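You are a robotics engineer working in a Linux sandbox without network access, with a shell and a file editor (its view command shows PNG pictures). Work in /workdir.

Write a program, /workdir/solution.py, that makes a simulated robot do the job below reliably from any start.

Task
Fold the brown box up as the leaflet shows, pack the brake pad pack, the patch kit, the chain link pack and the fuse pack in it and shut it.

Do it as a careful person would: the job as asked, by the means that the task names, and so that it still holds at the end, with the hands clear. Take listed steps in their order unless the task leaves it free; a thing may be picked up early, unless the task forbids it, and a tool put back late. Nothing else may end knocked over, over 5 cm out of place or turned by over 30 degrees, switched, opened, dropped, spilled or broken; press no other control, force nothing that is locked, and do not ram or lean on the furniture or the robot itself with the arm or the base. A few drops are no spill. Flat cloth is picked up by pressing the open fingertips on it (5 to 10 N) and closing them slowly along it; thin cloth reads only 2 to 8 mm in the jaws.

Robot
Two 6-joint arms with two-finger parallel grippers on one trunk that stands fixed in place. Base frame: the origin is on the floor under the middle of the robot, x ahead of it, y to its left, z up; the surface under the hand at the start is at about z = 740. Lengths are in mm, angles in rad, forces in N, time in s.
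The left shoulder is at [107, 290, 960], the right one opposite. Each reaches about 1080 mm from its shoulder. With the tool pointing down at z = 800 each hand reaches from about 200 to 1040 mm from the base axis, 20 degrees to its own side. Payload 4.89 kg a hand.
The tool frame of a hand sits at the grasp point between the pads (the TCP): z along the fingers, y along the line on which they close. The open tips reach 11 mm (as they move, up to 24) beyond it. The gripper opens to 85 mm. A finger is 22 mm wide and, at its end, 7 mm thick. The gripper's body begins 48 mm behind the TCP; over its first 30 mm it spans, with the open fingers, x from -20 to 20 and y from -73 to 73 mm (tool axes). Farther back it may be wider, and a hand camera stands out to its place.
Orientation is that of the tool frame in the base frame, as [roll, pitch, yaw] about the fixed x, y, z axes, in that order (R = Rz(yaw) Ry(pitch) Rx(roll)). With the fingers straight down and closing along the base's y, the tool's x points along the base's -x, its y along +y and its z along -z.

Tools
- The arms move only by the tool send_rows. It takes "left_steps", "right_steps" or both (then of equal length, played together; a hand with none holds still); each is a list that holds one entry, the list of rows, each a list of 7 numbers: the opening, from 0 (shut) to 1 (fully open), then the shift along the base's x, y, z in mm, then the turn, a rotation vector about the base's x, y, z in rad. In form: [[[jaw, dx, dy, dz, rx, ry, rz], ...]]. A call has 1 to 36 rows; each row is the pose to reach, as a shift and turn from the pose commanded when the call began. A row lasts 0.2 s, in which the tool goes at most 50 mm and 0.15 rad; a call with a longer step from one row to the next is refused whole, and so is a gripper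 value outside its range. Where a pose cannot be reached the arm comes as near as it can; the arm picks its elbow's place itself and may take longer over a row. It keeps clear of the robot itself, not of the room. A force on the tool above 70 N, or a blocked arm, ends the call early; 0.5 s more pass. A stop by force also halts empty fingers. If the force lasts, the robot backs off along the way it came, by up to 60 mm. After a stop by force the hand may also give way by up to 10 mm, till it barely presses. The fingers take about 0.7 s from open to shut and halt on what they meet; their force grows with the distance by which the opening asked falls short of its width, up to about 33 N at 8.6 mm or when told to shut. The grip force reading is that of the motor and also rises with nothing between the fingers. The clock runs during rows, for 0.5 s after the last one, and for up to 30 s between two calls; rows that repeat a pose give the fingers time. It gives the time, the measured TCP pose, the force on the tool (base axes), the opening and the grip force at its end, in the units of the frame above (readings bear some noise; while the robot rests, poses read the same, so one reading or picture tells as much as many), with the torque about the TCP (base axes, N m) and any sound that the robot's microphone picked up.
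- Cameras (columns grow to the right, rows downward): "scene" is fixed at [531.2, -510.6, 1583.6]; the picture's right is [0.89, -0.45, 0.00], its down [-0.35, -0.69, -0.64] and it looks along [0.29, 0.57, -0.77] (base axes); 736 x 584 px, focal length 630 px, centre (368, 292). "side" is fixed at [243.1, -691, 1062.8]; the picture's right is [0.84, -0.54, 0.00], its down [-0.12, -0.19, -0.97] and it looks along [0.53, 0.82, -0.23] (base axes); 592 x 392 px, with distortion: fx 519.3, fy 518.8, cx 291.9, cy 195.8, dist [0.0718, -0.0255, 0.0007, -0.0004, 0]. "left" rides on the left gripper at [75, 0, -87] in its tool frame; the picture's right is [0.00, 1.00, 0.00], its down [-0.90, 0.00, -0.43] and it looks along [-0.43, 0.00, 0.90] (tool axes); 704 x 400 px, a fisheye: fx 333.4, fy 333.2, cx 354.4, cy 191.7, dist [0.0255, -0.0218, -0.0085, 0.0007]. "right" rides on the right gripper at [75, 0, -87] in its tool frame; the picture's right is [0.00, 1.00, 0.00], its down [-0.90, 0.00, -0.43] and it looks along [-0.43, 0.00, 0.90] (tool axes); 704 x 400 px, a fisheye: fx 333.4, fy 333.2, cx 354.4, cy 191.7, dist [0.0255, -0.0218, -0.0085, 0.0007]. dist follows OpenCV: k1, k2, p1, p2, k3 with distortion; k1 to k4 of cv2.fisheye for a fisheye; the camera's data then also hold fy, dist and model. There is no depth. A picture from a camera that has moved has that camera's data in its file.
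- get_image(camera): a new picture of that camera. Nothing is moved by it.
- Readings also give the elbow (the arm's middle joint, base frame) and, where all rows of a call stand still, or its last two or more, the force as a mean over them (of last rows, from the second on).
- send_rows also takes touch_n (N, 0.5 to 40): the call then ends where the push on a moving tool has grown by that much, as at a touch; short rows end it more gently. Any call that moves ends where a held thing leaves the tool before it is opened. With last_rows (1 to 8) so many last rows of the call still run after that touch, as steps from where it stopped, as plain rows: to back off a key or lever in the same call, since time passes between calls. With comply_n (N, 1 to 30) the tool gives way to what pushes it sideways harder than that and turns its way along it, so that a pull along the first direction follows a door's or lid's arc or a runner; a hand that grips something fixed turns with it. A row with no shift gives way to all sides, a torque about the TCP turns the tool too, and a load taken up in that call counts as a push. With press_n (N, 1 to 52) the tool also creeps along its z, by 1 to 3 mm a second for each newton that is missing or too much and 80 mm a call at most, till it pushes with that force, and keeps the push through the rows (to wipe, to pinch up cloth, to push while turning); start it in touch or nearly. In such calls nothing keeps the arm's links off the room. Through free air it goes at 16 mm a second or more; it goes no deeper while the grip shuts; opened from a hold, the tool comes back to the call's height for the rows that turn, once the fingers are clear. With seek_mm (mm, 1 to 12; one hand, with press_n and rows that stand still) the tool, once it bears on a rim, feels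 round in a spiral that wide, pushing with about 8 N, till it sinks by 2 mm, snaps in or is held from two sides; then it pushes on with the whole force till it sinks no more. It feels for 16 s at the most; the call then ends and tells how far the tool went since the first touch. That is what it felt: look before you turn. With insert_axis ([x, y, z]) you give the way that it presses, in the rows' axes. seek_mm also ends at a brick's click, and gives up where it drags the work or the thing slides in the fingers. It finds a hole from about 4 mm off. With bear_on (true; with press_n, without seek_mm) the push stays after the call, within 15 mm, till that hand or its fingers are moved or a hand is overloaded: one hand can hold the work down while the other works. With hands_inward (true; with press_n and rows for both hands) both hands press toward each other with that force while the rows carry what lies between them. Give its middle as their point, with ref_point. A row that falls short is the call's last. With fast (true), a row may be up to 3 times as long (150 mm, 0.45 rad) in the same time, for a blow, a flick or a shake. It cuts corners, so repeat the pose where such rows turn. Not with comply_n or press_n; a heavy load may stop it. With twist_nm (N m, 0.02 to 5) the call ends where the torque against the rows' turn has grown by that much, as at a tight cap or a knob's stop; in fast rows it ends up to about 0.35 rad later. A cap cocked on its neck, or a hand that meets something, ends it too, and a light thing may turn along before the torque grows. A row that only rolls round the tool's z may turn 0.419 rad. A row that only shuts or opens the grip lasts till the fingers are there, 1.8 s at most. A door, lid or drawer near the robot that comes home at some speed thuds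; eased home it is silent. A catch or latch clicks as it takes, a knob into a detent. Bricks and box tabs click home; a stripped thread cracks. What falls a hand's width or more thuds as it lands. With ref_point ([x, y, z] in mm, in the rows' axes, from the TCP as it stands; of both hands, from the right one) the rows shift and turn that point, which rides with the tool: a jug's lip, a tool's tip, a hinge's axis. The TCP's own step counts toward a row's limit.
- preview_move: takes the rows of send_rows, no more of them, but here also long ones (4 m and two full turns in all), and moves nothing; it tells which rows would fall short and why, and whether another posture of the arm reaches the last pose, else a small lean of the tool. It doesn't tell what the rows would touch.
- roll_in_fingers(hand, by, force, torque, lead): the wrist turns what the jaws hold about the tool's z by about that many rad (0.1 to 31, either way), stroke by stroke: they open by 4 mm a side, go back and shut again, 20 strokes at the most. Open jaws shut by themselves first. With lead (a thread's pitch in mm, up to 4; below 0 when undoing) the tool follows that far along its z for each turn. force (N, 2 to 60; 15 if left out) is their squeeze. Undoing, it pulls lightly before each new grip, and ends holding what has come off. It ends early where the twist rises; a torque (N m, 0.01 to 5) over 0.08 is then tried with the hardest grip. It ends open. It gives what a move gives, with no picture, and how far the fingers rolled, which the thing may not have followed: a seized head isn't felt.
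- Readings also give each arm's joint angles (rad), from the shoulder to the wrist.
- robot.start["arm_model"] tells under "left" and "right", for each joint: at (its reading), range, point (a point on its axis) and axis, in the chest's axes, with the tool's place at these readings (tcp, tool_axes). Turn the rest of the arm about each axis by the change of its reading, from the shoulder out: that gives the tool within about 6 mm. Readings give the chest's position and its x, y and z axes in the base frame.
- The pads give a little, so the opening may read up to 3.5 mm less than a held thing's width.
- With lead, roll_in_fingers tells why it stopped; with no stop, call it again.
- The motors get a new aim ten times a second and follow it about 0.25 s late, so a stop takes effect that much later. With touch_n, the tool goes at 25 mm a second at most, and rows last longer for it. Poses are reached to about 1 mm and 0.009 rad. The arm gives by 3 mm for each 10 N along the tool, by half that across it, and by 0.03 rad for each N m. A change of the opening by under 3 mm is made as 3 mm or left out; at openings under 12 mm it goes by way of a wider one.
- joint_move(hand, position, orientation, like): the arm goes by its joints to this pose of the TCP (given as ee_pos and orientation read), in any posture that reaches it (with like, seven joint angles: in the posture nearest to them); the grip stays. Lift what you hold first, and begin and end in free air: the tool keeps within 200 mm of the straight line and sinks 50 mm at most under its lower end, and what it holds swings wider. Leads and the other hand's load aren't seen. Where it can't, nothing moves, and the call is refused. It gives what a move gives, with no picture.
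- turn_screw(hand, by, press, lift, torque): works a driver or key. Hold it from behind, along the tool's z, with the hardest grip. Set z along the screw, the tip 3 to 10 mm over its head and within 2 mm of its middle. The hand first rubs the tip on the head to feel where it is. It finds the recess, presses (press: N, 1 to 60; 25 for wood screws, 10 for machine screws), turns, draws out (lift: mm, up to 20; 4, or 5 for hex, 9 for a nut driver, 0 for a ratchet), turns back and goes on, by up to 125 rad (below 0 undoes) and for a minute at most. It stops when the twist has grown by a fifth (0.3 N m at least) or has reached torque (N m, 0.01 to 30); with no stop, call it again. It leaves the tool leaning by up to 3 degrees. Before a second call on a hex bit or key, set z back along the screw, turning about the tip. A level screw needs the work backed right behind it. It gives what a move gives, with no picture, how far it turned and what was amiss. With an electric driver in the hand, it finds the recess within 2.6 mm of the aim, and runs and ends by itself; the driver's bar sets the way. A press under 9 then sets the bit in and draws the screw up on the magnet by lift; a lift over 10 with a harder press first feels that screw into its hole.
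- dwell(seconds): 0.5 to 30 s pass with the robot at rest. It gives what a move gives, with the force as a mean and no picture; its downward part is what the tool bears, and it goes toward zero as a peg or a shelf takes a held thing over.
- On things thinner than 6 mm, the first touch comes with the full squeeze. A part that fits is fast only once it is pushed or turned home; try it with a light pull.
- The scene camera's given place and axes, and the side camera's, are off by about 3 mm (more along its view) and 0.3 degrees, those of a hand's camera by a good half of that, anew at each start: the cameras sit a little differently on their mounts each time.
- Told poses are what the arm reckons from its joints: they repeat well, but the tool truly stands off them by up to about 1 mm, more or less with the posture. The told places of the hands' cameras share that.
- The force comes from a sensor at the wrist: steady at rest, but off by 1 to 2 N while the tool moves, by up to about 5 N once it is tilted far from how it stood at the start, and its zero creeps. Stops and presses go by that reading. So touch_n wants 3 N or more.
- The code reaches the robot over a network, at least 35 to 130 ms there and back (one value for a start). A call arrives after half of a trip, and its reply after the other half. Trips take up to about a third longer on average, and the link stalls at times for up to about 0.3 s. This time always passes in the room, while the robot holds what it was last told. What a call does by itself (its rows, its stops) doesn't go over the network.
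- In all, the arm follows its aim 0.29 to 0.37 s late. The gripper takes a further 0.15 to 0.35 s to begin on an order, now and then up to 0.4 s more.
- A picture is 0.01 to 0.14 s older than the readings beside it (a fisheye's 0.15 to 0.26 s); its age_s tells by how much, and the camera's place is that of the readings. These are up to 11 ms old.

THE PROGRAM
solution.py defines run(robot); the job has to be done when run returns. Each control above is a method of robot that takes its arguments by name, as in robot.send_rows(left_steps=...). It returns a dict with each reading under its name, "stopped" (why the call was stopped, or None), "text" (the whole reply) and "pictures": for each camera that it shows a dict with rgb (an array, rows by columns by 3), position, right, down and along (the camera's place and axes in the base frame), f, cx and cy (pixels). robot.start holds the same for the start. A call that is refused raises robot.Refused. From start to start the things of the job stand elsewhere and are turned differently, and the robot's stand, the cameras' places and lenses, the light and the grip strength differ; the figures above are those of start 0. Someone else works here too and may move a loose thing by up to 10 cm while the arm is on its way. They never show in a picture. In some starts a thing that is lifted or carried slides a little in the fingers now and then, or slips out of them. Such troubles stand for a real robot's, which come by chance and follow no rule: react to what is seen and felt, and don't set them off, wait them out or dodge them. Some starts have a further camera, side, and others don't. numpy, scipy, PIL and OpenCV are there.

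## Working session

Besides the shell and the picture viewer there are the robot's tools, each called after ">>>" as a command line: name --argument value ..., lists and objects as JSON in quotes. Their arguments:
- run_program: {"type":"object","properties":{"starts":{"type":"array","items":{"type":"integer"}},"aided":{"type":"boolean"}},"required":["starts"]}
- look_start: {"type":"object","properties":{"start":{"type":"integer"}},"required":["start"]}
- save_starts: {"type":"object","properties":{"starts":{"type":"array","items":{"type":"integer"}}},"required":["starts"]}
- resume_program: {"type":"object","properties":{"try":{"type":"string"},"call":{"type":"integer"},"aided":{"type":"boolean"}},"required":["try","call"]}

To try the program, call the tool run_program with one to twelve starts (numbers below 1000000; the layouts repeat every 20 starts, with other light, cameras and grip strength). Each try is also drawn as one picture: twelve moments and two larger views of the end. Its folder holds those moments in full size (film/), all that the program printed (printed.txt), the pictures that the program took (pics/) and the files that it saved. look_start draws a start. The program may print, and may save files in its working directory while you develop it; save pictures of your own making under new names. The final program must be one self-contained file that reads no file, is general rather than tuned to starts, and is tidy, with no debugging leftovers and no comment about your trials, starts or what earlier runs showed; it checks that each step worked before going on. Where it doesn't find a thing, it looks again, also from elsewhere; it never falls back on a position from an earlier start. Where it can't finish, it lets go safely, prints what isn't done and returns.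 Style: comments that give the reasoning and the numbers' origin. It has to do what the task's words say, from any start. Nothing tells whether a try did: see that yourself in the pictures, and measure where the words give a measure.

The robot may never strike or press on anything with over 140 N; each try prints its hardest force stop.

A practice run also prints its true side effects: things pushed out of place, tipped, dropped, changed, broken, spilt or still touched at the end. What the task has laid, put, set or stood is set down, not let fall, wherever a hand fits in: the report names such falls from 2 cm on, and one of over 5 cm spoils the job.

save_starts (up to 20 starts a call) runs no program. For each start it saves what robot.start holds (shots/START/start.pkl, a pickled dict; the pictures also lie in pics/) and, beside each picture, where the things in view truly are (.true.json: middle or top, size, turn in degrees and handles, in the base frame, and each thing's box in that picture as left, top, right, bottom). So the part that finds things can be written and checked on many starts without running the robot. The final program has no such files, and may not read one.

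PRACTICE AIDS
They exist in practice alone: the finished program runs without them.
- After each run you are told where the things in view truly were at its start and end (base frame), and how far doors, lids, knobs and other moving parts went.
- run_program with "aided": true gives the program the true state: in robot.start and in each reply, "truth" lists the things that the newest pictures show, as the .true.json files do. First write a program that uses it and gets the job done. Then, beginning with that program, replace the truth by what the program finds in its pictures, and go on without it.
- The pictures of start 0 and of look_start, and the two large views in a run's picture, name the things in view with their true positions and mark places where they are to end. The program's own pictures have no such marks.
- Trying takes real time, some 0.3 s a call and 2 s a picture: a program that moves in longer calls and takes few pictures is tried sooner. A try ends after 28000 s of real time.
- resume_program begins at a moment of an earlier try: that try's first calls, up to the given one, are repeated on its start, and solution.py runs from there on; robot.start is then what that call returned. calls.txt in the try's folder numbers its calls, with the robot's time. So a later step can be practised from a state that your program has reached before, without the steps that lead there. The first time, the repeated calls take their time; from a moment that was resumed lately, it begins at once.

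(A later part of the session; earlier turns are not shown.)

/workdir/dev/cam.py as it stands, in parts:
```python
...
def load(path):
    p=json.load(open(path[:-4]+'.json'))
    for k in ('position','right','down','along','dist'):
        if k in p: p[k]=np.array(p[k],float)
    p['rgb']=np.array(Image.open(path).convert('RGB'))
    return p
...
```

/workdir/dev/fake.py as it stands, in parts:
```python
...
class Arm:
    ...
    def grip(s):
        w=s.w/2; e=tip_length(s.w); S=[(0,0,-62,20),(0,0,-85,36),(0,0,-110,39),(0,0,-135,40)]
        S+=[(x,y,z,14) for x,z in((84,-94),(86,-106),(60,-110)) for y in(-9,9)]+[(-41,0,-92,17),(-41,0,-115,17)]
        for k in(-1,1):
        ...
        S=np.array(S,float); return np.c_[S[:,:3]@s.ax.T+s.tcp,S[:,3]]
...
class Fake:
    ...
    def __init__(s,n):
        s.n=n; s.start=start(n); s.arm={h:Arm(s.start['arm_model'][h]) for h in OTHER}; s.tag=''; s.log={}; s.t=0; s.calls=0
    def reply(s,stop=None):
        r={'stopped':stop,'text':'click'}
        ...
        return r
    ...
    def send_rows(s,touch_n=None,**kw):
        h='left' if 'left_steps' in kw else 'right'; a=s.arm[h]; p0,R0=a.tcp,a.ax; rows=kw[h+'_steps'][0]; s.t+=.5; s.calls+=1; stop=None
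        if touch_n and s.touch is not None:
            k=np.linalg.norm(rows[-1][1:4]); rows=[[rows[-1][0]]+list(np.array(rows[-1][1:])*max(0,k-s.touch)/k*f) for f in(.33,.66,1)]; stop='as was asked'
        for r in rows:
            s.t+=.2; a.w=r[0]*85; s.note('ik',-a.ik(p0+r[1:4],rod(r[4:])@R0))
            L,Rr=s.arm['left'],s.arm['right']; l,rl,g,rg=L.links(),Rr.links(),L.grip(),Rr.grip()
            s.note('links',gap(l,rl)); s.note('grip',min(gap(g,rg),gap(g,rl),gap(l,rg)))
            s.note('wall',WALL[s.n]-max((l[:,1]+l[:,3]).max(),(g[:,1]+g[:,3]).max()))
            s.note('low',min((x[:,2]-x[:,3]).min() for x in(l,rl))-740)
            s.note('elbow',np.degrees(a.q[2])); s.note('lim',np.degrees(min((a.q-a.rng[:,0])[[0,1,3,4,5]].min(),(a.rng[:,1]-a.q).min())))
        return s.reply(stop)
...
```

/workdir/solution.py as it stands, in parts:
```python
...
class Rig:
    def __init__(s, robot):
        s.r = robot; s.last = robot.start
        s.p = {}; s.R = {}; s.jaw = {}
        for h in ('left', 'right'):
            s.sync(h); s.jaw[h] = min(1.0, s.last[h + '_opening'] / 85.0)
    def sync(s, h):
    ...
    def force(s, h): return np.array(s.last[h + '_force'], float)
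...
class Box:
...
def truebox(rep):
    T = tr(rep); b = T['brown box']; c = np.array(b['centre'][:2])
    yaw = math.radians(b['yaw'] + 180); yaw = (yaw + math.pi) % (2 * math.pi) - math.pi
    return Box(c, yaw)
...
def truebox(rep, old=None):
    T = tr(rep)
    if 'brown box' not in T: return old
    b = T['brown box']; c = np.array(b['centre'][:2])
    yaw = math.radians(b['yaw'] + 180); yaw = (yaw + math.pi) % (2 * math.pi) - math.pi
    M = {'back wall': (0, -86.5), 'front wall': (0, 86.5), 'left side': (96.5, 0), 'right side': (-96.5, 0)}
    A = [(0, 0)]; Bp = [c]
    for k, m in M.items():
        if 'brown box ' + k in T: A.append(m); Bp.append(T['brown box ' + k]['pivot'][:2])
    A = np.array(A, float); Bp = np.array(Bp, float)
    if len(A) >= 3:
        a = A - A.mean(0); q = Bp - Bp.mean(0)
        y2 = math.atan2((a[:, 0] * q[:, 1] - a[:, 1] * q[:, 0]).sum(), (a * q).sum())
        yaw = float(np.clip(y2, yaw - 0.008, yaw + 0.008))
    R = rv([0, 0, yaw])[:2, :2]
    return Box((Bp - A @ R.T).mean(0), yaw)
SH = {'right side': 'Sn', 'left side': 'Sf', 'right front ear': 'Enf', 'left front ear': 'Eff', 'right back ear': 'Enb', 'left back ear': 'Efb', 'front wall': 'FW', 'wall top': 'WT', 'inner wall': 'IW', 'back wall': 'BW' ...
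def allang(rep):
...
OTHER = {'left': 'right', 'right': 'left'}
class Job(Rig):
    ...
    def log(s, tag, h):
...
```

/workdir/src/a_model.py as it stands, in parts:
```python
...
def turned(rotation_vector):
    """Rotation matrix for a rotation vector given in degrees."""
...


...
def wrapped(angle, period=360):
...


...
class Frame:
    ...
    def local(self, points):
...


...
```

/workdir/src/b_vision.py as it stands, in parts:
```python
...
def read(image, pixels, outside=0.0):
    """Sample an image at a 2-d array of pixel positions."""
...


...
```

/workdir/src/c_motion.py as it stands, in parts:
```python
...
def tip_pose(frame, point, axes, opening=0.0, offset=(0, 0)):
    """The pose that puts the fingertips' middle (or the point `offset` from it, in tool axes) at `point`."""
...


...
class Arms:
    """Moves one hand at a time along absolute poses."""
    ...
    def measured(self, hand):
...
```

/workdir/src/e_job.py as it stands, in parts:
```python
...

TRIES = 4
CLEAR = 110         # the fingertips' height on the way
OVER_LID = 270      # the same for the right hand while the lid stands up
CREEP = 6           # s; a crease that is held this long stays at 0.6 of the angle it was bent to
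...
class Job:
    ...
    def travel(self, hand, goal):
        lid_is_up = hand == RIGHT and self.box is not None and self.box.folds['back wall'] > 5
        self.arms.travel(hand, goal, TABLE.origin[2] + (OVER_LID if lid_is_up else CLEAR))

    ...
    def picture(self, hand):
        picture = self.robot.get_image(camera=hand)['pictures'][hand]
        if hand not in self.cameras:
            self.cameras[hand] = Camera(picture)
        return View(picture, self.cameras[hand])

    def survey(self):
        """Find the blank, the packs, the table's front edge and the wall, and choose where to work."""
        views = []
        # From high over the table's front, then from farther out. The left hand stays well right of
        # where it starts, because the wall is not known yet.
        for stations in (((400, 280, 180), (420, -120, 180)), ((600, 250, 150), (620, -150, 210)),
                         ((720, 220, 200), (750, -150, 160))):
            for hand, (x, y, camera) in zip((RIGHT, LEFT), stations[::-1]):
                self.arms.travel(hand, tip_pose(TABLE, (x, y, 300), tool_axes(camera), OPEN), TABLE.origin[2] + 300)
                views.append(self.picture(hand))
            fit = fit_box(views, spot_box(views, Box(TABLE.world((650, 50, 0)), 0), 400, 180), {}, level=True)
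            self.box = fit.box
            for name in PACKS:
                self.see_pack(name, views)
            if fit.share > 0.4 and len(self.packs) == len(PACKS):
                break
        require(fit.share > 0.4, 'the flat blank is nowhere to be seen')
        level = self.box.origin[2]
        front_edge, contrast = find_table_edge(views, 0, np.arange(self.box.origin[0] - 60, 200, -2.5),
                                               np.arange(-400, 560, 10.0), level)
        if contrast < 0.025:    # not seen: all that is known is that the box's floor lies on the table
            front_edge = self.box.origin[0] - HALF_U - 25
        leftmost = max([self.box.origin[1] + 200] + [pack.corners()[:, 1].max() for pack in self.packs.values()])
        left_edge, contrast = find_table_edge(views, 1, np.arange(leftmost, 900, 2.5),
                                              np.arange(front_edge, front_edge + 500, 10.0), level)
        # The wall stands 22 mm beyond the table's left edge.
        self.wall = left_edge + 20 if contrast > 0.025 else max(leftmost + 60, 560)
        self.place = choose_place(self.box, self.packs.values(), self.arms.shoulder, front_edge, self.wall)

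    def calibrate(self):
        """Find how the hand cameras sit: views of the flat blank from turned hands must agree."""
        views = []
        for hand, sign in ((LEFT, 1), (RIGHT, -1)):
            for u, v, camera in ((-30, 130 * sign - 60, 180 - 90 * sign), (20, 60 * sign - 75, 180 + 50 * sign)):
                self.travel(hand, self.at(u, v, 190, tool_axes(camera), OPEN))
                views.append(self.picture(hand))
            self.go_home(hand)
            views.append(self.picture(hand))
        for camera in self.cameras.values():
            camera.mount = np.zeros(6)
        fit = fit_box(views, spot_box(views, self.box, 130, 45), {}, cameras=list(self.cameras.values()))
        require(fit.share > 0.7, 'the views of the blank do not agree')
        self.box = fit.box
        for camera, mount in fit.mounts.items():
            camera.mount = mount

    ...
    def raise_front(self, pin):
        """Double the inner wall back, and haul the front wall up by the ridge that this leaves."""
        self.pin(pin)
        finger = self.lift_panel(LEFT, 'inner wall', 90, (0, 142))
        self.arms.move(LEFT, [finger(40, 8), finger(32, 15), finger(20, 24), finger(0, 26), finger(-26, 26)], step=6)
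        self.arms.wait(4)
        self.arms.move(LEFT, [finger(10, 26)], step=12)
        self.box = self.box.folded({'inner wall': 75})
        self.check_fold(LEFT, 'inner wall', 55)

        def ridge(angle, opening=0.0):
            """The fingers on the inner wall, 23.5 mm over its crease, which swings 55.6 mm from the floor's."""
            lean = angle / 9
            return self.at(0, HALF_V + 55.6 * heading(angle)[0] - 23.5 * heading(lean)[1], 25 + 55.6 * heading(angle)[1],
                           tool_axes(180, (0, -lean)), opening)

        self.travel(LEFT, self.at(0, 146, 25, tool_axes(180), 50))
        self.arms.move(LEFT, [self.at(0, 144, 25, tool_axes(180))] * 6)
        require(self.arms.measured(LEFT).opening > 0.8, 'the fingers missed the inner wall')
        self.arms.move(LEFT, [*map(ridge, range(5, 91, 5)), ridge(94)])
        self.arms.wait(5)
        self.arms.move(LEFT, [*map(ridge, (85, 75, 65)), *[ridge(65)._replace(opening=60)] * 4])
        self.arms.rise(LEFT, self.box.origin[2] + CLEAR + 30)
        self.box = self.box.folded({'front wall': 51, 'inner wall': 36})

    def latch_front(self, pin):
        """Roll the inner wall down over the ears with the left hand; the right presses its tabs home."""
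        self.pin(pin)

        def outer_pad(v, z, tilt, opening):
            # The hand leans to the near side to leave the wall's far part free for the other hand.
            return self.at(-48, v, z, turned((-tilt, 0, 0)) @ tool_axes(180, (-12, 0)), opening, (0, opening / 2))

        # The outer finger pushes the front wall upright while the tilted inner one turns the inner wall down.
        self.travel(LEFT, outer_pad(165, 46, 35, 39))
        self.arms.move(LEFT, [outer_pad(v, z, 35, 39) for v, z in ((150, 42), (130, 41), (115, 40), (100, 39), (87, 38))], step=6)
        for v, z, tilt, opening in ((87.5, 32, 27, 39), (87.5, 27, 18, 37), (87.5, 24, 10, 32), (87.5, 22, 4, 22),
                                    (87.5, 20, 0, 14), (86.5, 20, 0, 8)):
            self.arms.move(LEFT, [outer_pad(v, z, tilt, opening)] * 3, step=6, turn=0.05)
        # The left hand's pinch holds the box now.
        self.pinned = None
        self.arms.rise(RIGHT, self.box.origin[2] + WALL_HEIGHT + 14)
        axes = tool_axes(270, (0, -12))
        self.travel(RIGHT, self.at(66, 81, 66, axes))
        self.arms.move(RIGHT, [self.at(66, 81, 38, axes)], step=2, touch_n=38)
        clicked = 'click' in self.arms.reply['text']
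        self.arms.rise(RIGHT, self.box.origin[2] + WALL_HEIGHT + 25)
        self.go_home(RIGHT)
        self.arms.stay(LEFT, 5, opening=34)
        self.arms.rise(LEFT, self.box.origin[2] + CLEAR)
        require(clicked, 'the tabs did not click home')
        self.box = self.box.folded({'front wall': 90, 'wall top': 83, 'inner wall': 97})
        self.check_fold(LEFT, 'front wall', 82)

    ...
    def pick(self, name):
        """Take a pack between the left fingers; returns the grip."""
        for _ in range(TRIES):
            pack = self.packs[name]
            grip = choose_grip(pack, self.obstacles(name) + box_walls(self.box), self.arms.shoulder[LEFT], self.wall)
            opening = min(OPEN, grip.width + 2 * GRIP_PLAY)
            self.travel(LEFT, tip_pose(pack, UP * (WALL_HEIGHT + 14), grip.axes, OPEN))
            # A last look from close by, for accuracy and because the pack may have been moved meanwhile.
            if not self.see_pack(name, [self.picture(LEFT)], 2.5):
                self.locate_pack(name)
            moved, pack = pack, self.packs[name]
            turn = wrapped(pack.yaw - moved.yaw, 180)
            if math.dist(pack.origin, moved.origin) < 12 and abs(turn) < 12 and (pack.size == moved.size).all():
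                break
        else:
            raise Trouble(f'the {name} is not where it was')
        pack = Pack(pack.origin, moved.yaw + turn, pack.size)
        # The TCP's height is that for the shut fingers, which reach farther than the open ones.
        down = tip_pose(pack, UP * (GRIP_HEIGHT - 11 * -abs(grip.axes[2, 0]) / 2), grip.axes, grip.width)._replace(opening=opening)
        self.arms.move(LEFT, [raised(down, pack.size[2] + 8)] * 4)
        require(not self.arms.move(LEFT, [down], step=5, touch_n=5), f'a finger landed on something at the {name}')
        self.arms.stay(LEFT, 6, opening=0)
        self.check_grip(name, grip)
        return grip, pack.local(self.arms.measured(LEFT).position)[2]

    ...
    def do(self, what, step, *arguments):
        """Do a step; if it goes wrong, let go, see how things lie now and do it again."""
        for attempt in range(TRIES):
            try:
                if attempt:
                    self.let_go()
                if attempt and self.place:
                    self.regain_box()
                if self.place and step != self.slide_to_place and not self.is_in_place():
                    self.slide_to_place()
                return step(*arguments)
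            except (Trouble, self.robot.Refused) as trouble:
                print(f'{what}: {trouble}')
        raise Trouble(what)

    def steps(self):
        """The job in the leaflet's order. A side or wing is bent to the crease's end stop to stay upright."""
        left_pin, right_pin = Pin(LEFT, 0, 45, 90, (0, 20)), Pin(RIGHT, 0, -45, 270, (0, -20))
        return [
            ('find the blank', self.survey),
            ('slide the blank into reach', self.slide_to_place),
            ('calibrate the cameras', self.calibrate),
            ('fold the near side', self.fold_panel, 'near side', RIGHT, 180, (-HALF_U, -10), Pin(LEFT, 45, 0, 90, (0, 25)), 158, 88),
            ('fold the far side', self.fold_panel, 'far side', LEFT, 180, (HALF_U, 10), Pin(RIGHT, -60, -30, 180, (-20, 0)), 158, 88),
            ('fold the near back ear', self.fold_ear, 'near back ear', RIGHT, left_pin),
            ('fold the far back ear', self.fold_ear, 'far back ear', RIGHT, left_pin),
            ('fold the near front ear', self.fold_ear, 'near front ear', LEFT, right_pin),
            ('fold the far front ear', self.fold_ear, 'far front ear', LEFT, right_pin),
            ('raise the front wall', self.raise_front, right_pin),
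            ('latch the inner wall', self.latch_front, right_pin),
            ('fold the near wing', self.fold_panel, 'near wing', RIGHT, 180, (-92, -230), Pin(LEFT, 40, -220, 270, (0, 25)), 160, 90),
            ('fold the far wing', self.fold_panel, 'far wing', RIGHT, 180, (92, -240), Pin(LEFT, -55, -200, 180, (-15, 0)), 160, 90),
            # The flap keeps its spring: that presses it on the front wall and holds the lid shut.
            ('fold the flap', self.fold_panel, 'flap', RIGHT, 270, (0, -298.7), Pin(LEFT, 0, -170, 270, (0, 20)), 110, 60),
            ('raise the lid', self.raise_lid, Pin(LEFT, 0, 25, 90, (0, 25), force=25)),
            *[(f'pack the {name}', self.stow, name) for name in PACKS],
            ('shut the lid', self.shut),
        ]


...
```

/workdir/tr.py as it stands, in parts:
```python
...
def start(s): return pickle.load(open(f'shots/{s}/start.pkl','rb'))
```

View /workdir/start0/pics/000_scene.png

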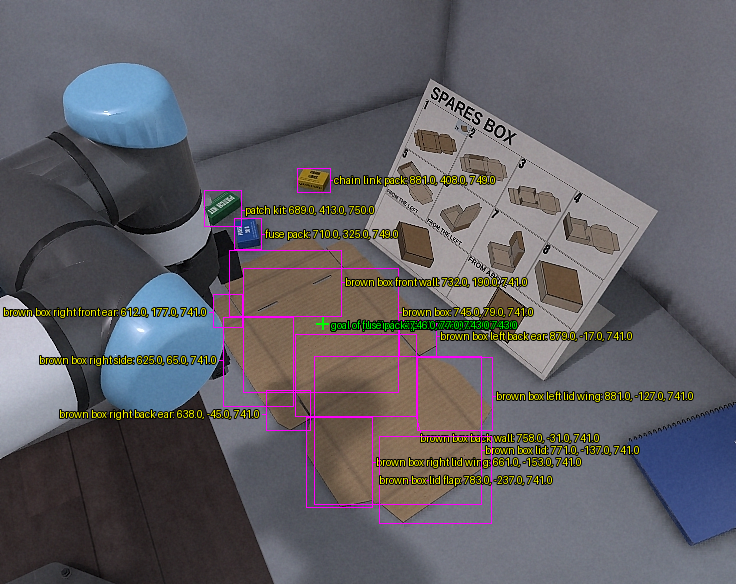

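```bash
cd /workdir && head -5 runs/024*/calls.txt; ls runs/024*; ls runs/024*/pics | head -5
cat > dev/overlay.py <<'EOF'


# ================================ DEV OVERLAY ================================
import builtins as _b, pickle as _pk, base64 as _b64, time as _time, traceback as _tb
_LOG = open('log.txt', 'w', buffering=1)
np.set_printoptions(suppress=True, linewidth=200, precision=1)
def _log(*a): _b.print(*a, file=_LOG)
def print(*a): _b.print(*a); _log('PRINT', *a)
_SH = {'right side': 'near side', 'left side': 'far side', 'right front ear': 'near front ear', 'left front ear': 'far front ear', 'right back ear': 'near back ear', 'left back ear': 'far back ear', 'front wall': 'front wall', 'wall top': 'wall top', 'inner wall': 'inner wall', 'back wall': 'back wall', 'lid': 'lid', 'lid flap': 'flap', 'right lid wing': 'near wing', 'left lid wing': 'far wing'}
_AB = {'near side': 'Sn', 'far side': 'Sf', 'near front ear': 'Enf', 'far front ear': 'Eff', 'near back ear': 'Enb', 'far back ear': 'Efb', 'front wall': 'FW', 'wall top': 'WT', 'inner wall': 'IW', 'back wall': 'BW', 'lid': 'LID', 'flap': 'FL', 'near wing': 'Wn', 'far wing': 'Wf'}
def _tr(rep):
    t = rep.get('truth', [])
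    if isinstance(t, dict): t = t['things']
    return {x['name']: x for x in t}
def _truebox(T):
    if 'brown box' not in T: return None
    b = T['brown box']; c = np.array(b['centre'][:2])
    yaw = math.radians(wrapped(b['yaw'] + 180))
    M = {'back wall': (0, -86.5), 'front wall': (0, 86.5), 'left side': (96.5, 0), 'right side': (-96.5, 0)}
    A = [(0, 0)]; Bp = [c]
    for k, m in M.items():
        if 'brown box ' + k in T: A.append(m); Bp.append(T['brown box ' + k]['pivot'][:2])
    A = np.array(A, float); Bp = np.array(Bp, float)
    if len(A) >= 3:
        a = A - A.mean(0); q = Bp - Bp.mean(0)
        y2 = math.atan2((a[:, 0] * q[:, 1] - a[:, 1] * q[:, 0]).sum(), (a * q).sum())
        yaw = float(np.clip(y2, yaw - 0.008, yaw + 0.008))
    Rm = turned(UP * math.degrees(yaw))[:2, :2]
    return Box((*(Bp - A @ Rm.T).mean(0), 740), math.degrees(yaw))
class _Spy:
    def __init__(s, robot, n0, p0):
        s._r = robot; s.n = n0; s.npic = p0; s.start = robot.start; s.Refused = robot.Refused; s.T = {}; s.folds = {}; s.shown = {}; s.last = robot.start; s.note(robot.start)
    def note(s, rep):
        s.last = rep
        T = _tr(rep); s.now = T; s.T.update(T)
        for k, n in _SH.items():
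            if 'brown box ' + k in T: s.folds[n] = T['brown box ' + k]['now']
    def changes(s):
        out = []
        for n, a in s.folds.items():
            if abs(a - s.shown.get(n, 0)) > 1.4: out.append('%s=%.0f' % (_AB[n], a)); s.shown[n] = a
        b = _truebox(s.now)
        if b is not None:
            k = (*b.origin[:2], b.yaw, s.now['brown box'].get('tilt') or 0)
            if np.abs(np.array(k) - s.shown.get('box', (0, 0, 0, 0))).max() > 0.9: out.append('BOX %.0f %.0f y%.1f t%s' % k); s.shown['box'] = k
        return ' '.join(out)
    def __getattr__(s, name):
        f = getattr(s._r, name)
        def g(**kw):
            s.n += 1
            try: rep = f(**kw)
            except s.Refused as e:
                _log('  %d REFUSED %s' % (s.n, e)); raise
            if name == 'get_image': s.npic += 1
            s.note(rep); return rep
        return g
_move0, _wait0, _see0, _pic0, _seep0, _do0, _mf0 = Arms.move, Arms.wait, Job.see_box, Job.picture, Job.see_pack, Job.do, Job.measure_fold
_J = None
def _line(arms, hand, tag):
    r = arms.robot; j = _J
    tip = arms.tip(hand); f = arms.force(hand)
    if j.box is not None: tip = j.box.local(tip); f = f @ j.box.axes
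    st = arms.reply.get('stopped'); heard = re.search(r'heard: [^\n]*', arms.reply['text'])
    _log('  %3d %5.1f %s %s tip%s F%s w%.1f %s%s%s' % (r.n, arms.reply['t'], hand[0], tag, tip, f.round(), arms.reply[hand + '_opening'], r.changes(),
         ' TOUCH' if st and 'as was asked' in st else (' STOP ' + st[:150] if st else ''), ' ' + heard.group(0)[:40] if heard else ''))
def _caller():
    for fr in _tb.extract_stack()[::-1]:
        if fr.name not in ('_move', '_wait', '_caller', 'move', 'stay', 'rise', 'travel', '_see', 'look', '_pic', 'wait', '_seep', '<lambda>', '<genexpr>', '<listcomp>'): return '%s:%d' % (fr.name, fr.lineno)
def _move(self, hand, poses, *a, **kw):
    try: return _move0(self, hand, poses, *a, **kw)
    finally: _line(self, hand, _caller())
def _wait(self, seconds):
    _wait0(self, seconds)
    _log('  %3d %5.1f wait FL%s FR%s %s' % (self.robot.n, self.reply['t'], self.force(LEFT).round(), self.force(RIGHT).round(), self.robot.changes()))
_PICS = []
def _pic(self, hand):
    v = _pic0(self, hand); r = self.robot; tb = _truebox(r.now)
    v.number = r.npic
    _PICS.append(dict(n=r.npic, call=r.n, hand=hand, who=_caller(), box=None if self.box is None else (self.box.origin, self.box.yaw, dict(self.box.folds)),
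                      true=None if tb is None else (tb.origin, tb.yaw), folds=dict(r.folds), T=r.now, cast=v.camera.cast, mount=v.camera.mount.copy(),
                      arms={h: tuple(self.arms.measured(h)) for h in OTHER}))
    _pk.dump(_PICS, open('picinfo.pkl', 'wb'))
    return v
_FITS = []
_fit0 = fit_box
def fit_box(*a, **k):
    f = _fit0(*a, **k); _FITS.append(f); return f
def _err(job, box):
    tb = _truebox(job.robot.now)
    return '' if tb is None else 'err %s %.1f' % ((box.origin - tb.origin) @ tb.axes, wrapped(box.yaw - tb.yaw))
def _see(self, views, *a, **k):
    _FITS.clear(); t0 = _time.process_time()
    ok = _see0(self, views, *a, **k); f = max(_FITS, key=lambda f: f.matched)
    _log('  %3d SEE pic%s %s ok=%s n%d sh%.2f sp%.2f %s %.1fs %s' % (self.robot.n, [v.number for v in views], _caller(), ok, f.matched, f.share, f.spread, _err(self, f.box), _time.process_time() - t0, self.robot.changes()))
    return ok
def _seep(self, name, views, *a, **k):
    ok = _seep0(self, name, views, *a, **k); T = self.robot.T.get(name); p = self.packs.get(name)
    e = '' if T is None or p is None else 'err %s %.1f true %s' % ((p.origin - T['centre'])[:2], wrapped(p.yaw - T['yaw'], 180), self.box.local(T['centre']).round())
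    _log('  %3d PACK pic%s %s %s ok=%s %s %s' % (self.robot.n, [v.number for v in views], _caller(), name, ok, None if p is None else p.size, e))
    return ok
def _mf(self, view, name, *a, **k):
    angle = _mf0(self, view, name, *a, **k)
    _log('  %3d FOLD pic%d %s seen %s true %s' % (self.robot.n, view.number, name, np.round(angle, 1), self.robot.folds.get(name)))
    return angle
def _enc(o):
    if isinstance(o, (Frame, Camera)): return ('OBJ', type(o).__name__, _enc(o.__dict__))
    if isinstance(o, tuple) and hasattr(o, '_fields'): return ('NT', type(o).__name__, [_enc(x) for x in o])
    if isinstance(o, dict): return {k: _enc(v) for k, v in o.items()}
    if isinstance(o, np.ndarray): return ('ARR', o.tolist())
    if isinstance(o, np.generic): return o.item()
    return o
def _dec(o):
    if isinstance(o, tuple) and o and o[0] == 'OBJ':
        x = object.__new__(globals()[o[1]]); x.__dict__.update(_dec(o[2])); return x
    if isinstance(o, tuple) and o and o[0] == 'NT': return globals()[o[1]](*[_dec(x) for x in o[2]])
    if isinstance(o, tuple) and o and o[0] == 'ARR': return np.array(o[1])
    if isinstance(o, dict): return {k: _dec(v) for k, v in o.items()}
    return o
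_STATES = {}
class _Stop(BaseException): pass
def _do(self, what, *a):
    r = self.robot
    if _RESUME and not _STATES and what != _RESUME['what']: return
    _STATES[what] = dict(what=what, n=r.n, job=_enc({k: v for k, v in self.__dict__.items() if k not in ('robot', 'arms')}), aim=_enc(self.arms.aim), shoulder=_enc(self.arms.shoulder), folds=dict(r.folds))
    _pk.dump(_STATES, open('states.pkl', 'wb'))
    if what == _UNTIL: raise _Stop
    _log('== %s (call %d, t %.0f)' % (what, r.n, self.arms.reply['t']))
    _do0(self, what, *a)
    if what == 'find the blank': _log('   box', self.box.origin, '%.1f' % self.box.yaw, _err(self, self.box), 'place', self.place.origin, '%.1f' % self.place.yaw, 'wall', self.wall)
    if what.startswith('calibrate'): _log('   calib', _err(self, self.box), {h: c.mount.round(2).tolist() for h, c in self.cameras.items()})
    _log('   done:', ' '.join('%s=%.0f' % (_AB[n], a) for n, a in r.folds.items() if abs(a) > 0.7))
_init0 = Job.__init__
def _init(self, robot):
    global _J
    _J = self
    if _RESUME: robot.start.setdefault('arm_model', {h: {'point': [[*_dec(_RESUME['shoulder'])[h], 0]]} for h in OTHER})
    _init0(self, robot)
    if _RESUME:
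        self.__dict__.update(_dec(_RESUME['job'])); self.arms.aim = _dec(_RESUME['aim']); self.arms.shoulder = _dec(_RESUME['shoulder']); robot.folds.update(_RESUME['folds'])
Arms.move, Arms.wait, Job.see_box, Job.picture, Job.see_pack, Job.do, Job.measure_fold, Job.__init__ = _move, _wait, _see, _pic, _seep, _do, _mf, _init
_run0 = run
def run(robot):
    spy = _Spy(robot, _RESUME['n'] if _RESUME else 0, 0)
    try: _run0(spy)
    except _Stop: _log('stopped for dev')
    except Exception:
        _log(_tb.format_exc()); raise
    _log('END t %.0f calls %d cpu %.0f' % (spy.last['t'], spy.n, _time.process_time()))
EOF
cat > mk <<'EOF'
#!/usr/bin/env python3
"""./mk [final] | ./mk [--tries N] [--until STEP] [--resume RUN STEP]"""
import sys, glob, pickle
a = sys.argv[1:]
src = ''.join(open(f).read() for f in sorted(glob.glob('/workdir/src/*.py')))
if a[:1] != ['final']:
    res = until = None
    if '--resume' in a:
        i = a.index('--resume'); d = glob.glob('/workdir/runs/%03d_*' % int(a[i + 1]))[0]
        S = pickle.load(open(d + '/states.pkl', 'rb')); res = [s for k, s in S.items() if a[i + 2] in k][0]
        print('resume try', d.split('/')[-1], 'call', res['n'], res['what'])
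    if '--until' in a: until = a[a.index('--until') + 1]
    src += '\n_RESUME = %r\n_UNTIL = %r\n' % (res, until) + open('/workdir/dev/overlay.py').read()
    if '--tries' in a: src += '\n_do0.__globals__["STEP_TRIES"] = %s\n' % a[a.index('--tries') + 1]
    if '--extra' in a: src += open(a[a.index('--extra') + 1]).read()
compile(src, 'solution.py', 'exec')
open('/workdir/solution.py', 'w').write(src)
EOF
chmod +x mk
cat > lg <<'EOF'
#!/bin/bash
# ./lg [run number] [grep pattern]
if [ -n "$1" ] && [ "$1" != "-" ]; then d=$(ls -d /workdir/runs/$(printf %03d $1)_*); else d=$(ls -d /workdir/runs/* | tail -1); fi
grep -E "${2:-.}" $d/log.txt | sed 's/  */ /g; s/\[ /[/g; s/ \]/]/g; s/\. / /g; s/\.\]/]/g' | cut -c1-240
EOF
python3 - <<'EOF'
s=open('/workdir/src/e_job.py').read()
s=s.replace("TRIES = 4\n","TRIES = 4\nSTEP_TRIES = 4\n").replace("for attempt in range(TRIES):","for attempt in range(STEP_TRIES):")
s=s.replace("""        # The TCP's height is that for the shut fingers, which reach farther than the open ones.
        down = tip_pose(pack, UP * (GRIP_HEIGHT - 11 * -abs(grip.axes[2, 0]) / 2), grip.axes, grip.width)._replace(opening=opening)
""","""        # The height is reckoned for the gripping fingers, which reach farther than the open ones;
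        # leaning, their lower corner comes nearer to the table.
        height = GRIP_HEIGHT + FINGER_HALF_WIDTH * abs(grip.axes[2, 0]) / 2
        down = tip_pose(pack, UP * height, grip.axes, grip.width)._replace(opening=opening)
""")
open('/workdir/src/e_job.py','w').write(s)
EOF
./mk --tries 1
```

```text
1 3.2 s send_rows
2 8.9 s send_rows
3 13.1 s send_rows
4 13.1 s get_image
5 15.6 s send_rows
calls.txt
film
film.png
log.txt
pics
printed.txt
solution.py
000_left.json
000_left.png
000_right.json
000_right.png
000_scene.json
```

>>> run_program --starts '[4]' --aided true

```text
start 4: the program crashed; ended at 785 s after 314 calls; force stops 0; side effects: none; picture: runs/025_start4/film.png
truly, at the start (base frame, mm): brown box middle [545.0, 73.0, 741.0], turned -171.0 degrees; brake pad pack middle [493.0, 322.0, 750.0], turned 130.0 degrees; brown box inside top [545.0, 71.0, 743.0], turned -171.0 degrees; patch kit middle [657.0, 532.0, 750.0], turned -102.0 degrees; chain link pack middle [714.0, 300.0, 749.0], turned -15.0 degrees; fuse pack middle [586.0, 395.0, 749.0], turned -88.0 degrees; brown box back wall middle [563.0, -37.0, 741.0], turned to -0.0 degrees (shut 90.0, open 0.0); brown box left back ear middle [682.0, -17.0, 741.0], turned to 0.0 degrees (shut 90.0, open 0.0); brown box right back ear middle [443.0, -56.0, 741.0], turned to 0.0 degrees (shut 90.0, open 0.0); brown box left side middle [664.0, 92.0, 741.0], turned to 0.0 degrees (shut 90.0, open 0.0); brown box inner wall middle [518.0, 237.0, 741.0], turned to -0.0 degrees (shut 90.0, open 0.0); brown box right side middle [425.0, 53.0, 741.0], turned to 0.0 degrees (shut 90.0, open 0.0); brown box lid middle [580.0, -142.0, 741.0], turned to 0.0 degrees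 (shut 90.0, open 0.0); brown box wall top middle [522.0, 210.0, 741.0], turned to -0.0 degrees (shut 90.0, open 0.0); brown box front wall middle [527.0, 182.0, 741.0], turned to -0.0 degrees (shut 90.0, open 0.0); brown box left lid wing middle [690.0, -127.0, 741.0], turned to 0.0 degrees (shut 90.0, open 0.0)
truly, at the end (base frame, mm): brown box middle [520.0, 58.0, 741.0], turned -172.0 degrees; brown box inside top [520.0, 57.0, 743.0], turned -172.0 degrees; chain link pack middle [477.0, 91.0, 752.0], turned 7.0 degrees; brown box wall top middle [509.0, 141.0, 791.0], turned to 78.8 degrees (shut 90.0, open 0.0); brown box front wall middle [508.0, 144.0, 766.0], turned to 89.5 degrees (shut 90.0, open 0.0); brown box right front ear middle [442.0, 132.0, 766.0], turned to 89.6 degrees (shut 90.0, open 0.0); brown box inner wall middle [509.0, 137.0, 768.0], turned to 100.2 degrees (shut 90.0, open 0.0); brown box lid flap middle [510.0, 133.0, 770.0], turned to 86.9 degrees (shut 90.0, open 0.0); brown box left front ear middle [576.0, 150.0, 766.0], turned to 89.6 degrees (shut 90.0, open 0.0); brown box lid middle [521.0, 51.0, 790.0], turned to 92.7 degrees (shut 90.0, open 0.0); brown box right lid wing middle [430.0, 42.0, 771.0], turned to 91.6 degrees (shut 90.0, open 0.0); brown box right side middle [424.0, 45.0, 766.0], turned to 89.3 degrees (shut 90.0, open 0.0); brown box left lid wing middle [611.0, 66.0, 771.0], turned to 91.6 degrees (shut 90.0, open 0.0); brown box left side middle [616.0, 71.0, 766.0], turned to 89.3 degrees (shut 90.0, open 0.0); brown box right back ear middle [462.0, -34.0, 766.0], turned to 89.4 degrees (shut 90.0, open 0.0); brown box back wall middle [531.0, -29.0, 766.0], turned to 87.4 degrees (shut 90.0, open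 0.0)
truly, parts that move: brown box back wall turns from 90 (shut) to 0 (open) degrees: -0 at the start, -0.6 to 90.5 on the way, 87.4 at the end; brown box left back ear turns from 90 (shut) to 0 (open) degrees: 0 at the start, -46.4 to 151.6 on the way, 89.4 at the end; brown box right back ear turns from 90 (shut) to 0 (open) degrees: 0 at the start, -46 to 150.8 on the way, 89.4 at the end; brown box left side turns from 90 (shut) to 0 (open) degrees: 0 at the start, 0 to 151.3 on the way, 89.3 at the end; brown box inner wall turns from 90 (shut) to 0 (open) degrees: -0 at the start, -0 to 136.1 on the way, 100.2 at the end; brown box right side turns from 90 (shut) to 0 (open) degrees: 0 at the start, 0 to 151.1 on the way, 89.3 at the end; brown box lid turns from 90 (shut) to 0 (open) degrees: 0 at the start, -0.4 to 92.7 on the way, 92.7 at the end; brown box wall top turns from 90 (shut) to 0 (open) degrees: -0 at the start, -0.4 to 80.8 on the way, 78.8 at the end
The box is folded, packed and shut.
Traceback (most recent call last):
  File "solution.py", line 1377, in run
    _log('END t %.0f calls %d cpu %.0f' % (spy.last['t'], spy.n, _time.process_time()))
                                           ~~~~~~~~^^^^^
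KeyError: 't'
```

View /workdir/runs/025_start4/film.png

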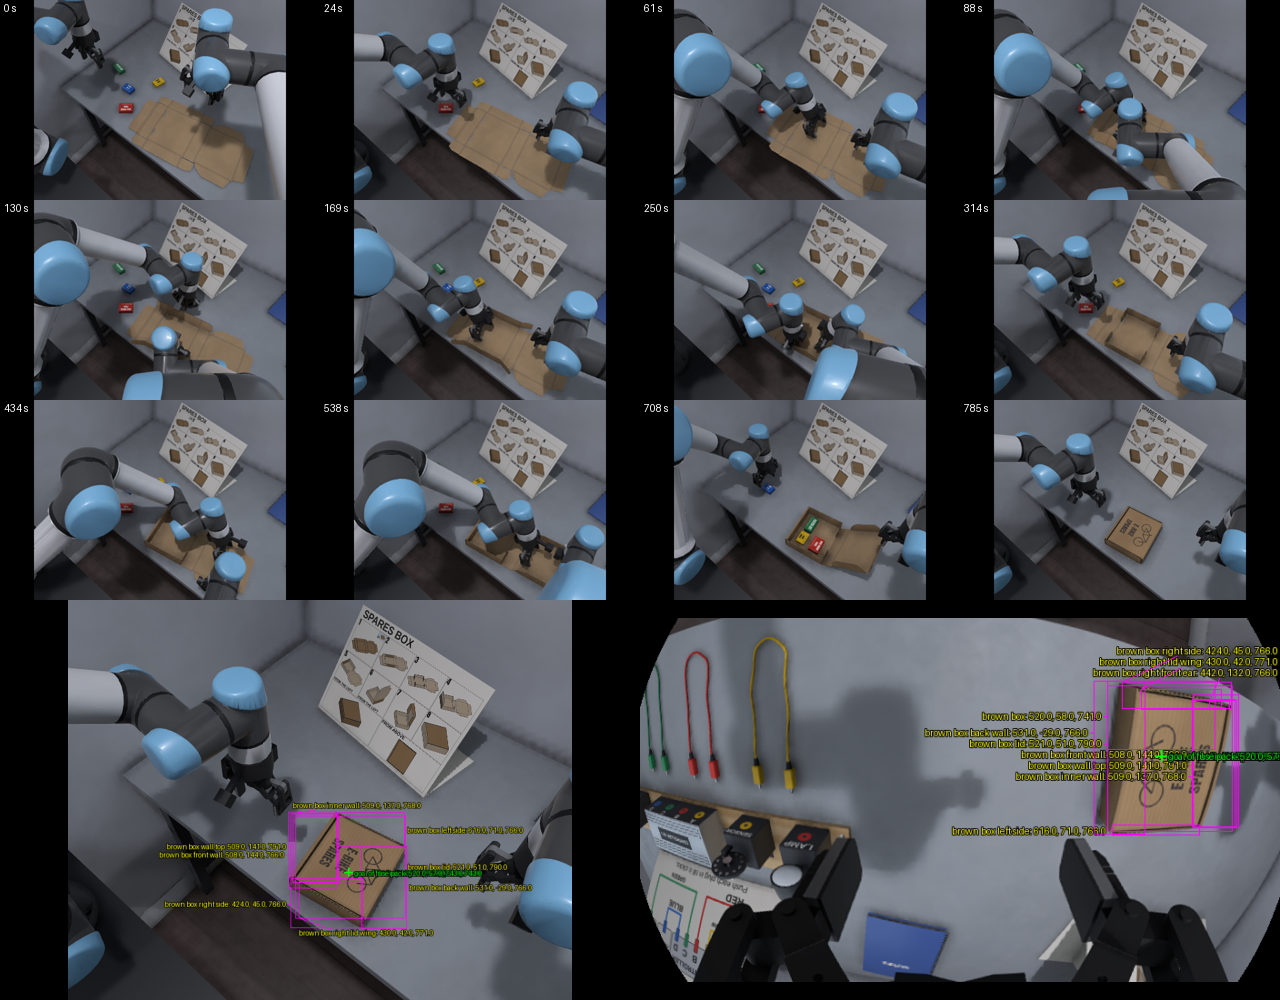

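```bash
cd /workdir && sed -i "s/spy.last\['t'\], spy.n/_J.arms.reply['t'], spy.n/" dev/overlay.py && ./lg 25 '==|SEE|PACK|done|PRINT|box|calib |STOP|heard' | cut -c1-170
```

```text
== find the blank (call 0, t 0)
 4 PACK pic[1, 2] survey:732 brake pad pack ok=True [66 46 20] err [2.3 -0.6] -0.2 true [-15 257 12]
 4 PACK pic[1, 2] survey:732 patch kit ok=True [72 36 21] err [3 -3] -3.4 true [181 438 12]
 4 PACK pic[1, 2] survey:732 chain link pack ok=True [54 38 18] err [6.3 1.4] 3.1 true [200 200 11]
 4 PACK pic[1, 2] survey:732 fuse pack ok=True [56 40 19] err [3.8 1] -0.2 true [89 314 11]
 box [548 70.6 738] 9.1 err [2.6 -2.5 -2] -0.2 place [508 50.6 738] 1.1 wall 695.97511631763
 done: 
== slide the blank into reach (call 4, t 5)
 9 SEE pic[3] pin:831 ok=True n201 sh0.97 sp0.29 err [1.4 -3.3 -2] -0.1 0.1s 
 15 SEE pic[4] slide_to_place:853 ok=True n166 sh0.75 sp0.37 err [3.1 0.5 -0.6] -0.1 0.1s 
 done: 
== calibrate the cameras (call 15, t 26)
 calib err [0.7 -1.3 -0.6] -0.3 {'right': [1.54, -0.25, 0.08, 0.03, -0.06, -0.0], 'left': [0.39, -2.72, -1.22, -0.11, -0.18, 0.05]}
 done: 
== fold the near side (call 27, t 50)
 32 SEE pic[11] pin:831 ok=True n197 sh0.98 sp0.31 err [0.9 -1.4 -0.6] -0.2 0.1s 
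 45 SEE pic[12] check_fold:809 ok=True n179 sh0.82 sp0.36 err [1.1 -1.8 -0.6] -0.2 0.1s 
 done: Sn=88 Enb=-22 Enf=-22
== fold the far side (call 45, t 100)
 52 SEE pic[13] pin:831 ok=True n150 sh0.82 sp0.38 err [0.6 0 -0.6] 0.2 0.1s 
 65 SEE pic[14] check_fold:809 ok=True n105 sh0.67 sp0.41 err [0.3 -0 -0.6] 0.1 0.1s 
 done: Sn=88 Sf=88 Enb=-22 Efb=-22 Enf=-22 Eff=-22
== fold the near back ear (call 65, t 153)
 72 SEE pic[15] pin:831 ok=True n158 sh0.76 sp0.47 err [0.8 -1.7 -0.6] -0.1 0.1s 
 78 SEE pic[16] check_fold:809 ok=True n165 sh0.74 sp0.58 err [0.8 -1.5 -0.6] -0.1 0.1s 
 done: Sn=88 Sf=88 Enb=89 Efb=-22 Enf=-22 Eff=-22
== fold the far back ear (call 78, t 195)
 84 SEE pic[17] check_fold:809 ok=True n176 sh0.76 sp0.51 err [0.8 -1.5 -0.6] -0.1 0.1s 
 done: Sn=88 Sf=88 Enb=89 Efb=89 Enf=-22 Eff=-22
== fold the near front ear (call 84, t 220)
 91 SEE pic[18] pin:831 ok=True n81 sh0.69 sp0.41 err [0.4 0 -0.6] -0.1 0.1s 
 97 SEE pic[19] check_fold:809 ok=True n124 sh0.75 sp0.41 err [0.2 0.4 -0.6] -0.0 0.1s 
 done: Sn=89 Sf=88 Enb=89 Efb=89 Enf=90 Eff=-22
== fold the far front ear (call 97, t 264)
 103 SEE pic[20] check_fold:809 ok=True n107 sh0.84 sp0.43 err [0.1 0.2 -0.6] 0.1 0.1s 
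 done: Sn=89 Sf=89 Enb=89 Efb=89 Enf=90 Eff=90
== raise the front wall (call 103, t 289)
 110 SEE pic[21] pin:831 ok=True n155 sh0.97 sp0.41 err [0.9 -1.4 -0.6] -0.2 0.1s 
 115 SEE pic[22] slide_to_place:853 ok=True n176 sh0.88 sp0.35 err [0.5 -0.2 -0.4] -0.0 0.1s 
 120 SEE pic[23] pin:831 ok=True n103 sh0.79 sp0.42 err [0.6 -0.2 -0.4] -0.0 0.1s 
 133 SEE pic[24] check_fold:809 ok=True n109 sh0.87 sp0.94 err [-0.6 -0.9 -0.4] 0.0 0.1s 
 done: Sn=88 Sf=88 Enb=89 Efb=89 FW=51 IW=36 Enf=90 Eff=90
== latch the inner wall (call 139, t 379)
 150 403.1 r latch_front:979 tip[66.5 80.5 52.1] F[-4 -5 28] w0.0 Sf=90 WT=81 IW=100 heard: click, click
 156 SEE pic[25] check_fold:809 ok=True n157 sh0.96 sp1.14 err [-0.3 -0.3 -0.4] 0.0 0.1s 
 done: Sn=90 Sf=90 Enb=89 Efb=89 FW=90 WT=79 IW=100 Enf=90 Eff=90
== fold the near wing (call 156, t 414)
 161 SEE pic[26] pin:831 ok=True n112 sh0.96 sp0.60 err [1.7 -1.7 -0.4] -0.0 0.1s 
 174 SEE pic[27] check_fold:809 ok=True n107 sh0.95 sp0.73 err [1.5 -1 -0.4] -0.3 0.1s 
 done: Sn=90 Sf=89 Enb=89 Efb=89 FW=90 WT=79 IW=100 Enf=90 Wn=92 Eff=90
== fold the far wing (call 174, t 462)
 181 SEE pic[28] pin:831 ok=True n129 sh0.81 sp0.88 err [1.5 -1.5 -0.4] -0.3 0.1s 
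 194 SEE pic[29] check_fold:809 ok=True n114 sh0.76 sp1.03 err [0.4 -2.1 -0.4] 0.0 0.1s 
 done: Sn=90 Sf=89 Enb=89 Efb=89 FW=90 WT=79 IW=100 Wf=92 Enf=90 Wn=92 Eff=90
== fold the flap (call 194, t 516)
 201 SEE pic[30] pin:831 ok=True n121 sh0.98 sp0.74 err [1.5 -1.3 -0.4] -0.0 0.1s 
 214 SEE pic[31] check_fold:809 ok=True n91 sh0.97 sp0.94 err [1.4 -0.9 -0.4] -0.2 0.1s 
 done: Sn=89 Sf=89 Enb=89 Efb=89 FW=90 WT=79 IW=100 Wf=92 Enf=90 FL=62 Wn=92 Eff=90
== raise the lid (call 214, t 569)
 221 SEE pic[32] pin:831 ok=True n151 sh0.96 sp0.83 err [0.7 -1.6 -0.4] -0.2 0.1s 
 233 SEE pic[33] check_fold:809 ok=True n126 sh0.94 sp0.67 err [-0.6 -0.1 -0.4] -0.2 0.1s 
 done: Sn=89 Sf=89 Enb=89 Efb=89 FW=90 WT=79 IW=100 BW=40 Wf=92 Enf=90 FL=52 Wn=92 Eff=90
== pack the brake pad pack (call 233, t 624)
 235 PACK pic[34] locate_pack:1033 brake pad pack ok=True [66 46 20] err [0.2 0.7] -0.3 true [10 269 10]
 237 PACK pic[35] pick:1047 brake pad pack ok=True [66 46 20] err [0.3 1.5] -0.6 true [10 269 10]
 242 SEE pic[36] put:1085 ok=True n109 sh0.71 sp1.46 err [-0.4 0.2 -0.4] -0.0 0.1s 
 248 PACK pic[37] locate_pack:1033 brake pad pack ok=True [66 46 20] err [0.8 0.7] -0.6 true [-37 -29 13]
 done: Sn=89 Sf=89 Enb=89 Efb=89 FW=90 WT=79 IW=100 BW=40 Wf=92 Enf=90 FL=52 Wn=92 Eff=90
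== pack the patch kit (call 248, t 648)
 250 PACK pic[38] locate_pack:1033 patch kit ok=True [72 36 21] err [1.5 0.4] 0.2 true [201 455 10]
 252 PACK pic[39] pick:1047 patch kit ok=True [72 36 21] err [-0.1 -0.2] -0.2 true [201 455 10]
 257 SEE pic[40] put:1085 ok=False n66 sh0.87 sp1.64 err [-0.6 0 -0.4] -0.1 0.1s 
 262 PACK pic[41] locate_pack:1033 patch kit ok=True [72 36 21] err [1.5 1.5] -0.4 true [38 36 13]
 done: Sn=89 Sf=89 Enb=89 Efb=89 FW=90 WT=79 IW=100 BW=40 Wf=92 Enf=90 FL=52 Wn=92 Eff=90
== pack the chain link pack (call 262, t 676)
 264 PACK pic[42] locate_pack:1033 chain link pack ok=True [54 38 18] err [0.9 1.4] 0.1 true [226 217 9]
 266 PACK pic[43] pick:1047 chain link pack ok=True [54 38 18] err [-0 1.7] 0.0 true [226 217 9]
 271 SEE pic[44] put:1085 ok=True n94 sh0.70 sp1.42 err [-0.3 0.9 -0.4] 0.0 0.1s 
 277 PACK pic[45] locate_pack:1033 chain link pack ok=True [54 38 18] err [1 1.4] -0.4 true [-38 38 12]
 done: Sn=89 Sf=89 Enb=89 Efb=89 FW=90 WT=79 IW=100 BW=39 Wf=92 Enf=90 FL=52 Wn=92 Eff=90
== pack the fuse pack (call 277, t 700)
 279 PACK pic[46] locate_pack:1033 fuse pack ok=True [56 40 19] err [1.6 0.8] -0.4 true [112 328 9]
 281 PACK pic[47] pick:1047 fuse pack ok=True [56 40 19] err [0.9 1.2] 0.3 true [112 328 9]
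 286 SEE pic[48] put:1085 ok=False n59 sh0.81 sp2.95 err [-4.5 -0 -0.4] -0.0 0.1s 
 291 PACK pic[49] locate_pack:1033 fuse pack ok=True [56 40 19] err [1.1 1.4] -0.3 true [39 -30 12]
 done: Sn=89 Sf=89 Enb=89 Efb=89 FW=90 WT=79 IW=100 BW=39 Wf=92 Enf=90 FL=52 Wn=92 Eff=90
== shut the lid (call 291, t 727)
 293 SEE pic[50] shut:1118 ok=True n103 sh0.94 sp1.17 err [-0.5 -0.8 -0.4] -0.5 0.1s 
 298 SEE pic[51] pin:831 ok=True n67 sh0.74 sp1.08 err [1.6 2.9 -0.4] -0.9 0.1s 
 314 SEE pic[52] check_fold:809 ok=True n187 sh0.88 sp0.54 err [0.6 0.3 -0.4] 0.1 0.2s 
 done: Sn=89 Sf=89 Enb=89 Efb=89 FW=90 WT=79 IW=100 BW=87 LID=93 Wf=92 Enf=90 FL=87 Wn=92 Eff=90
PRINT The box is folded, packed and shut.
```

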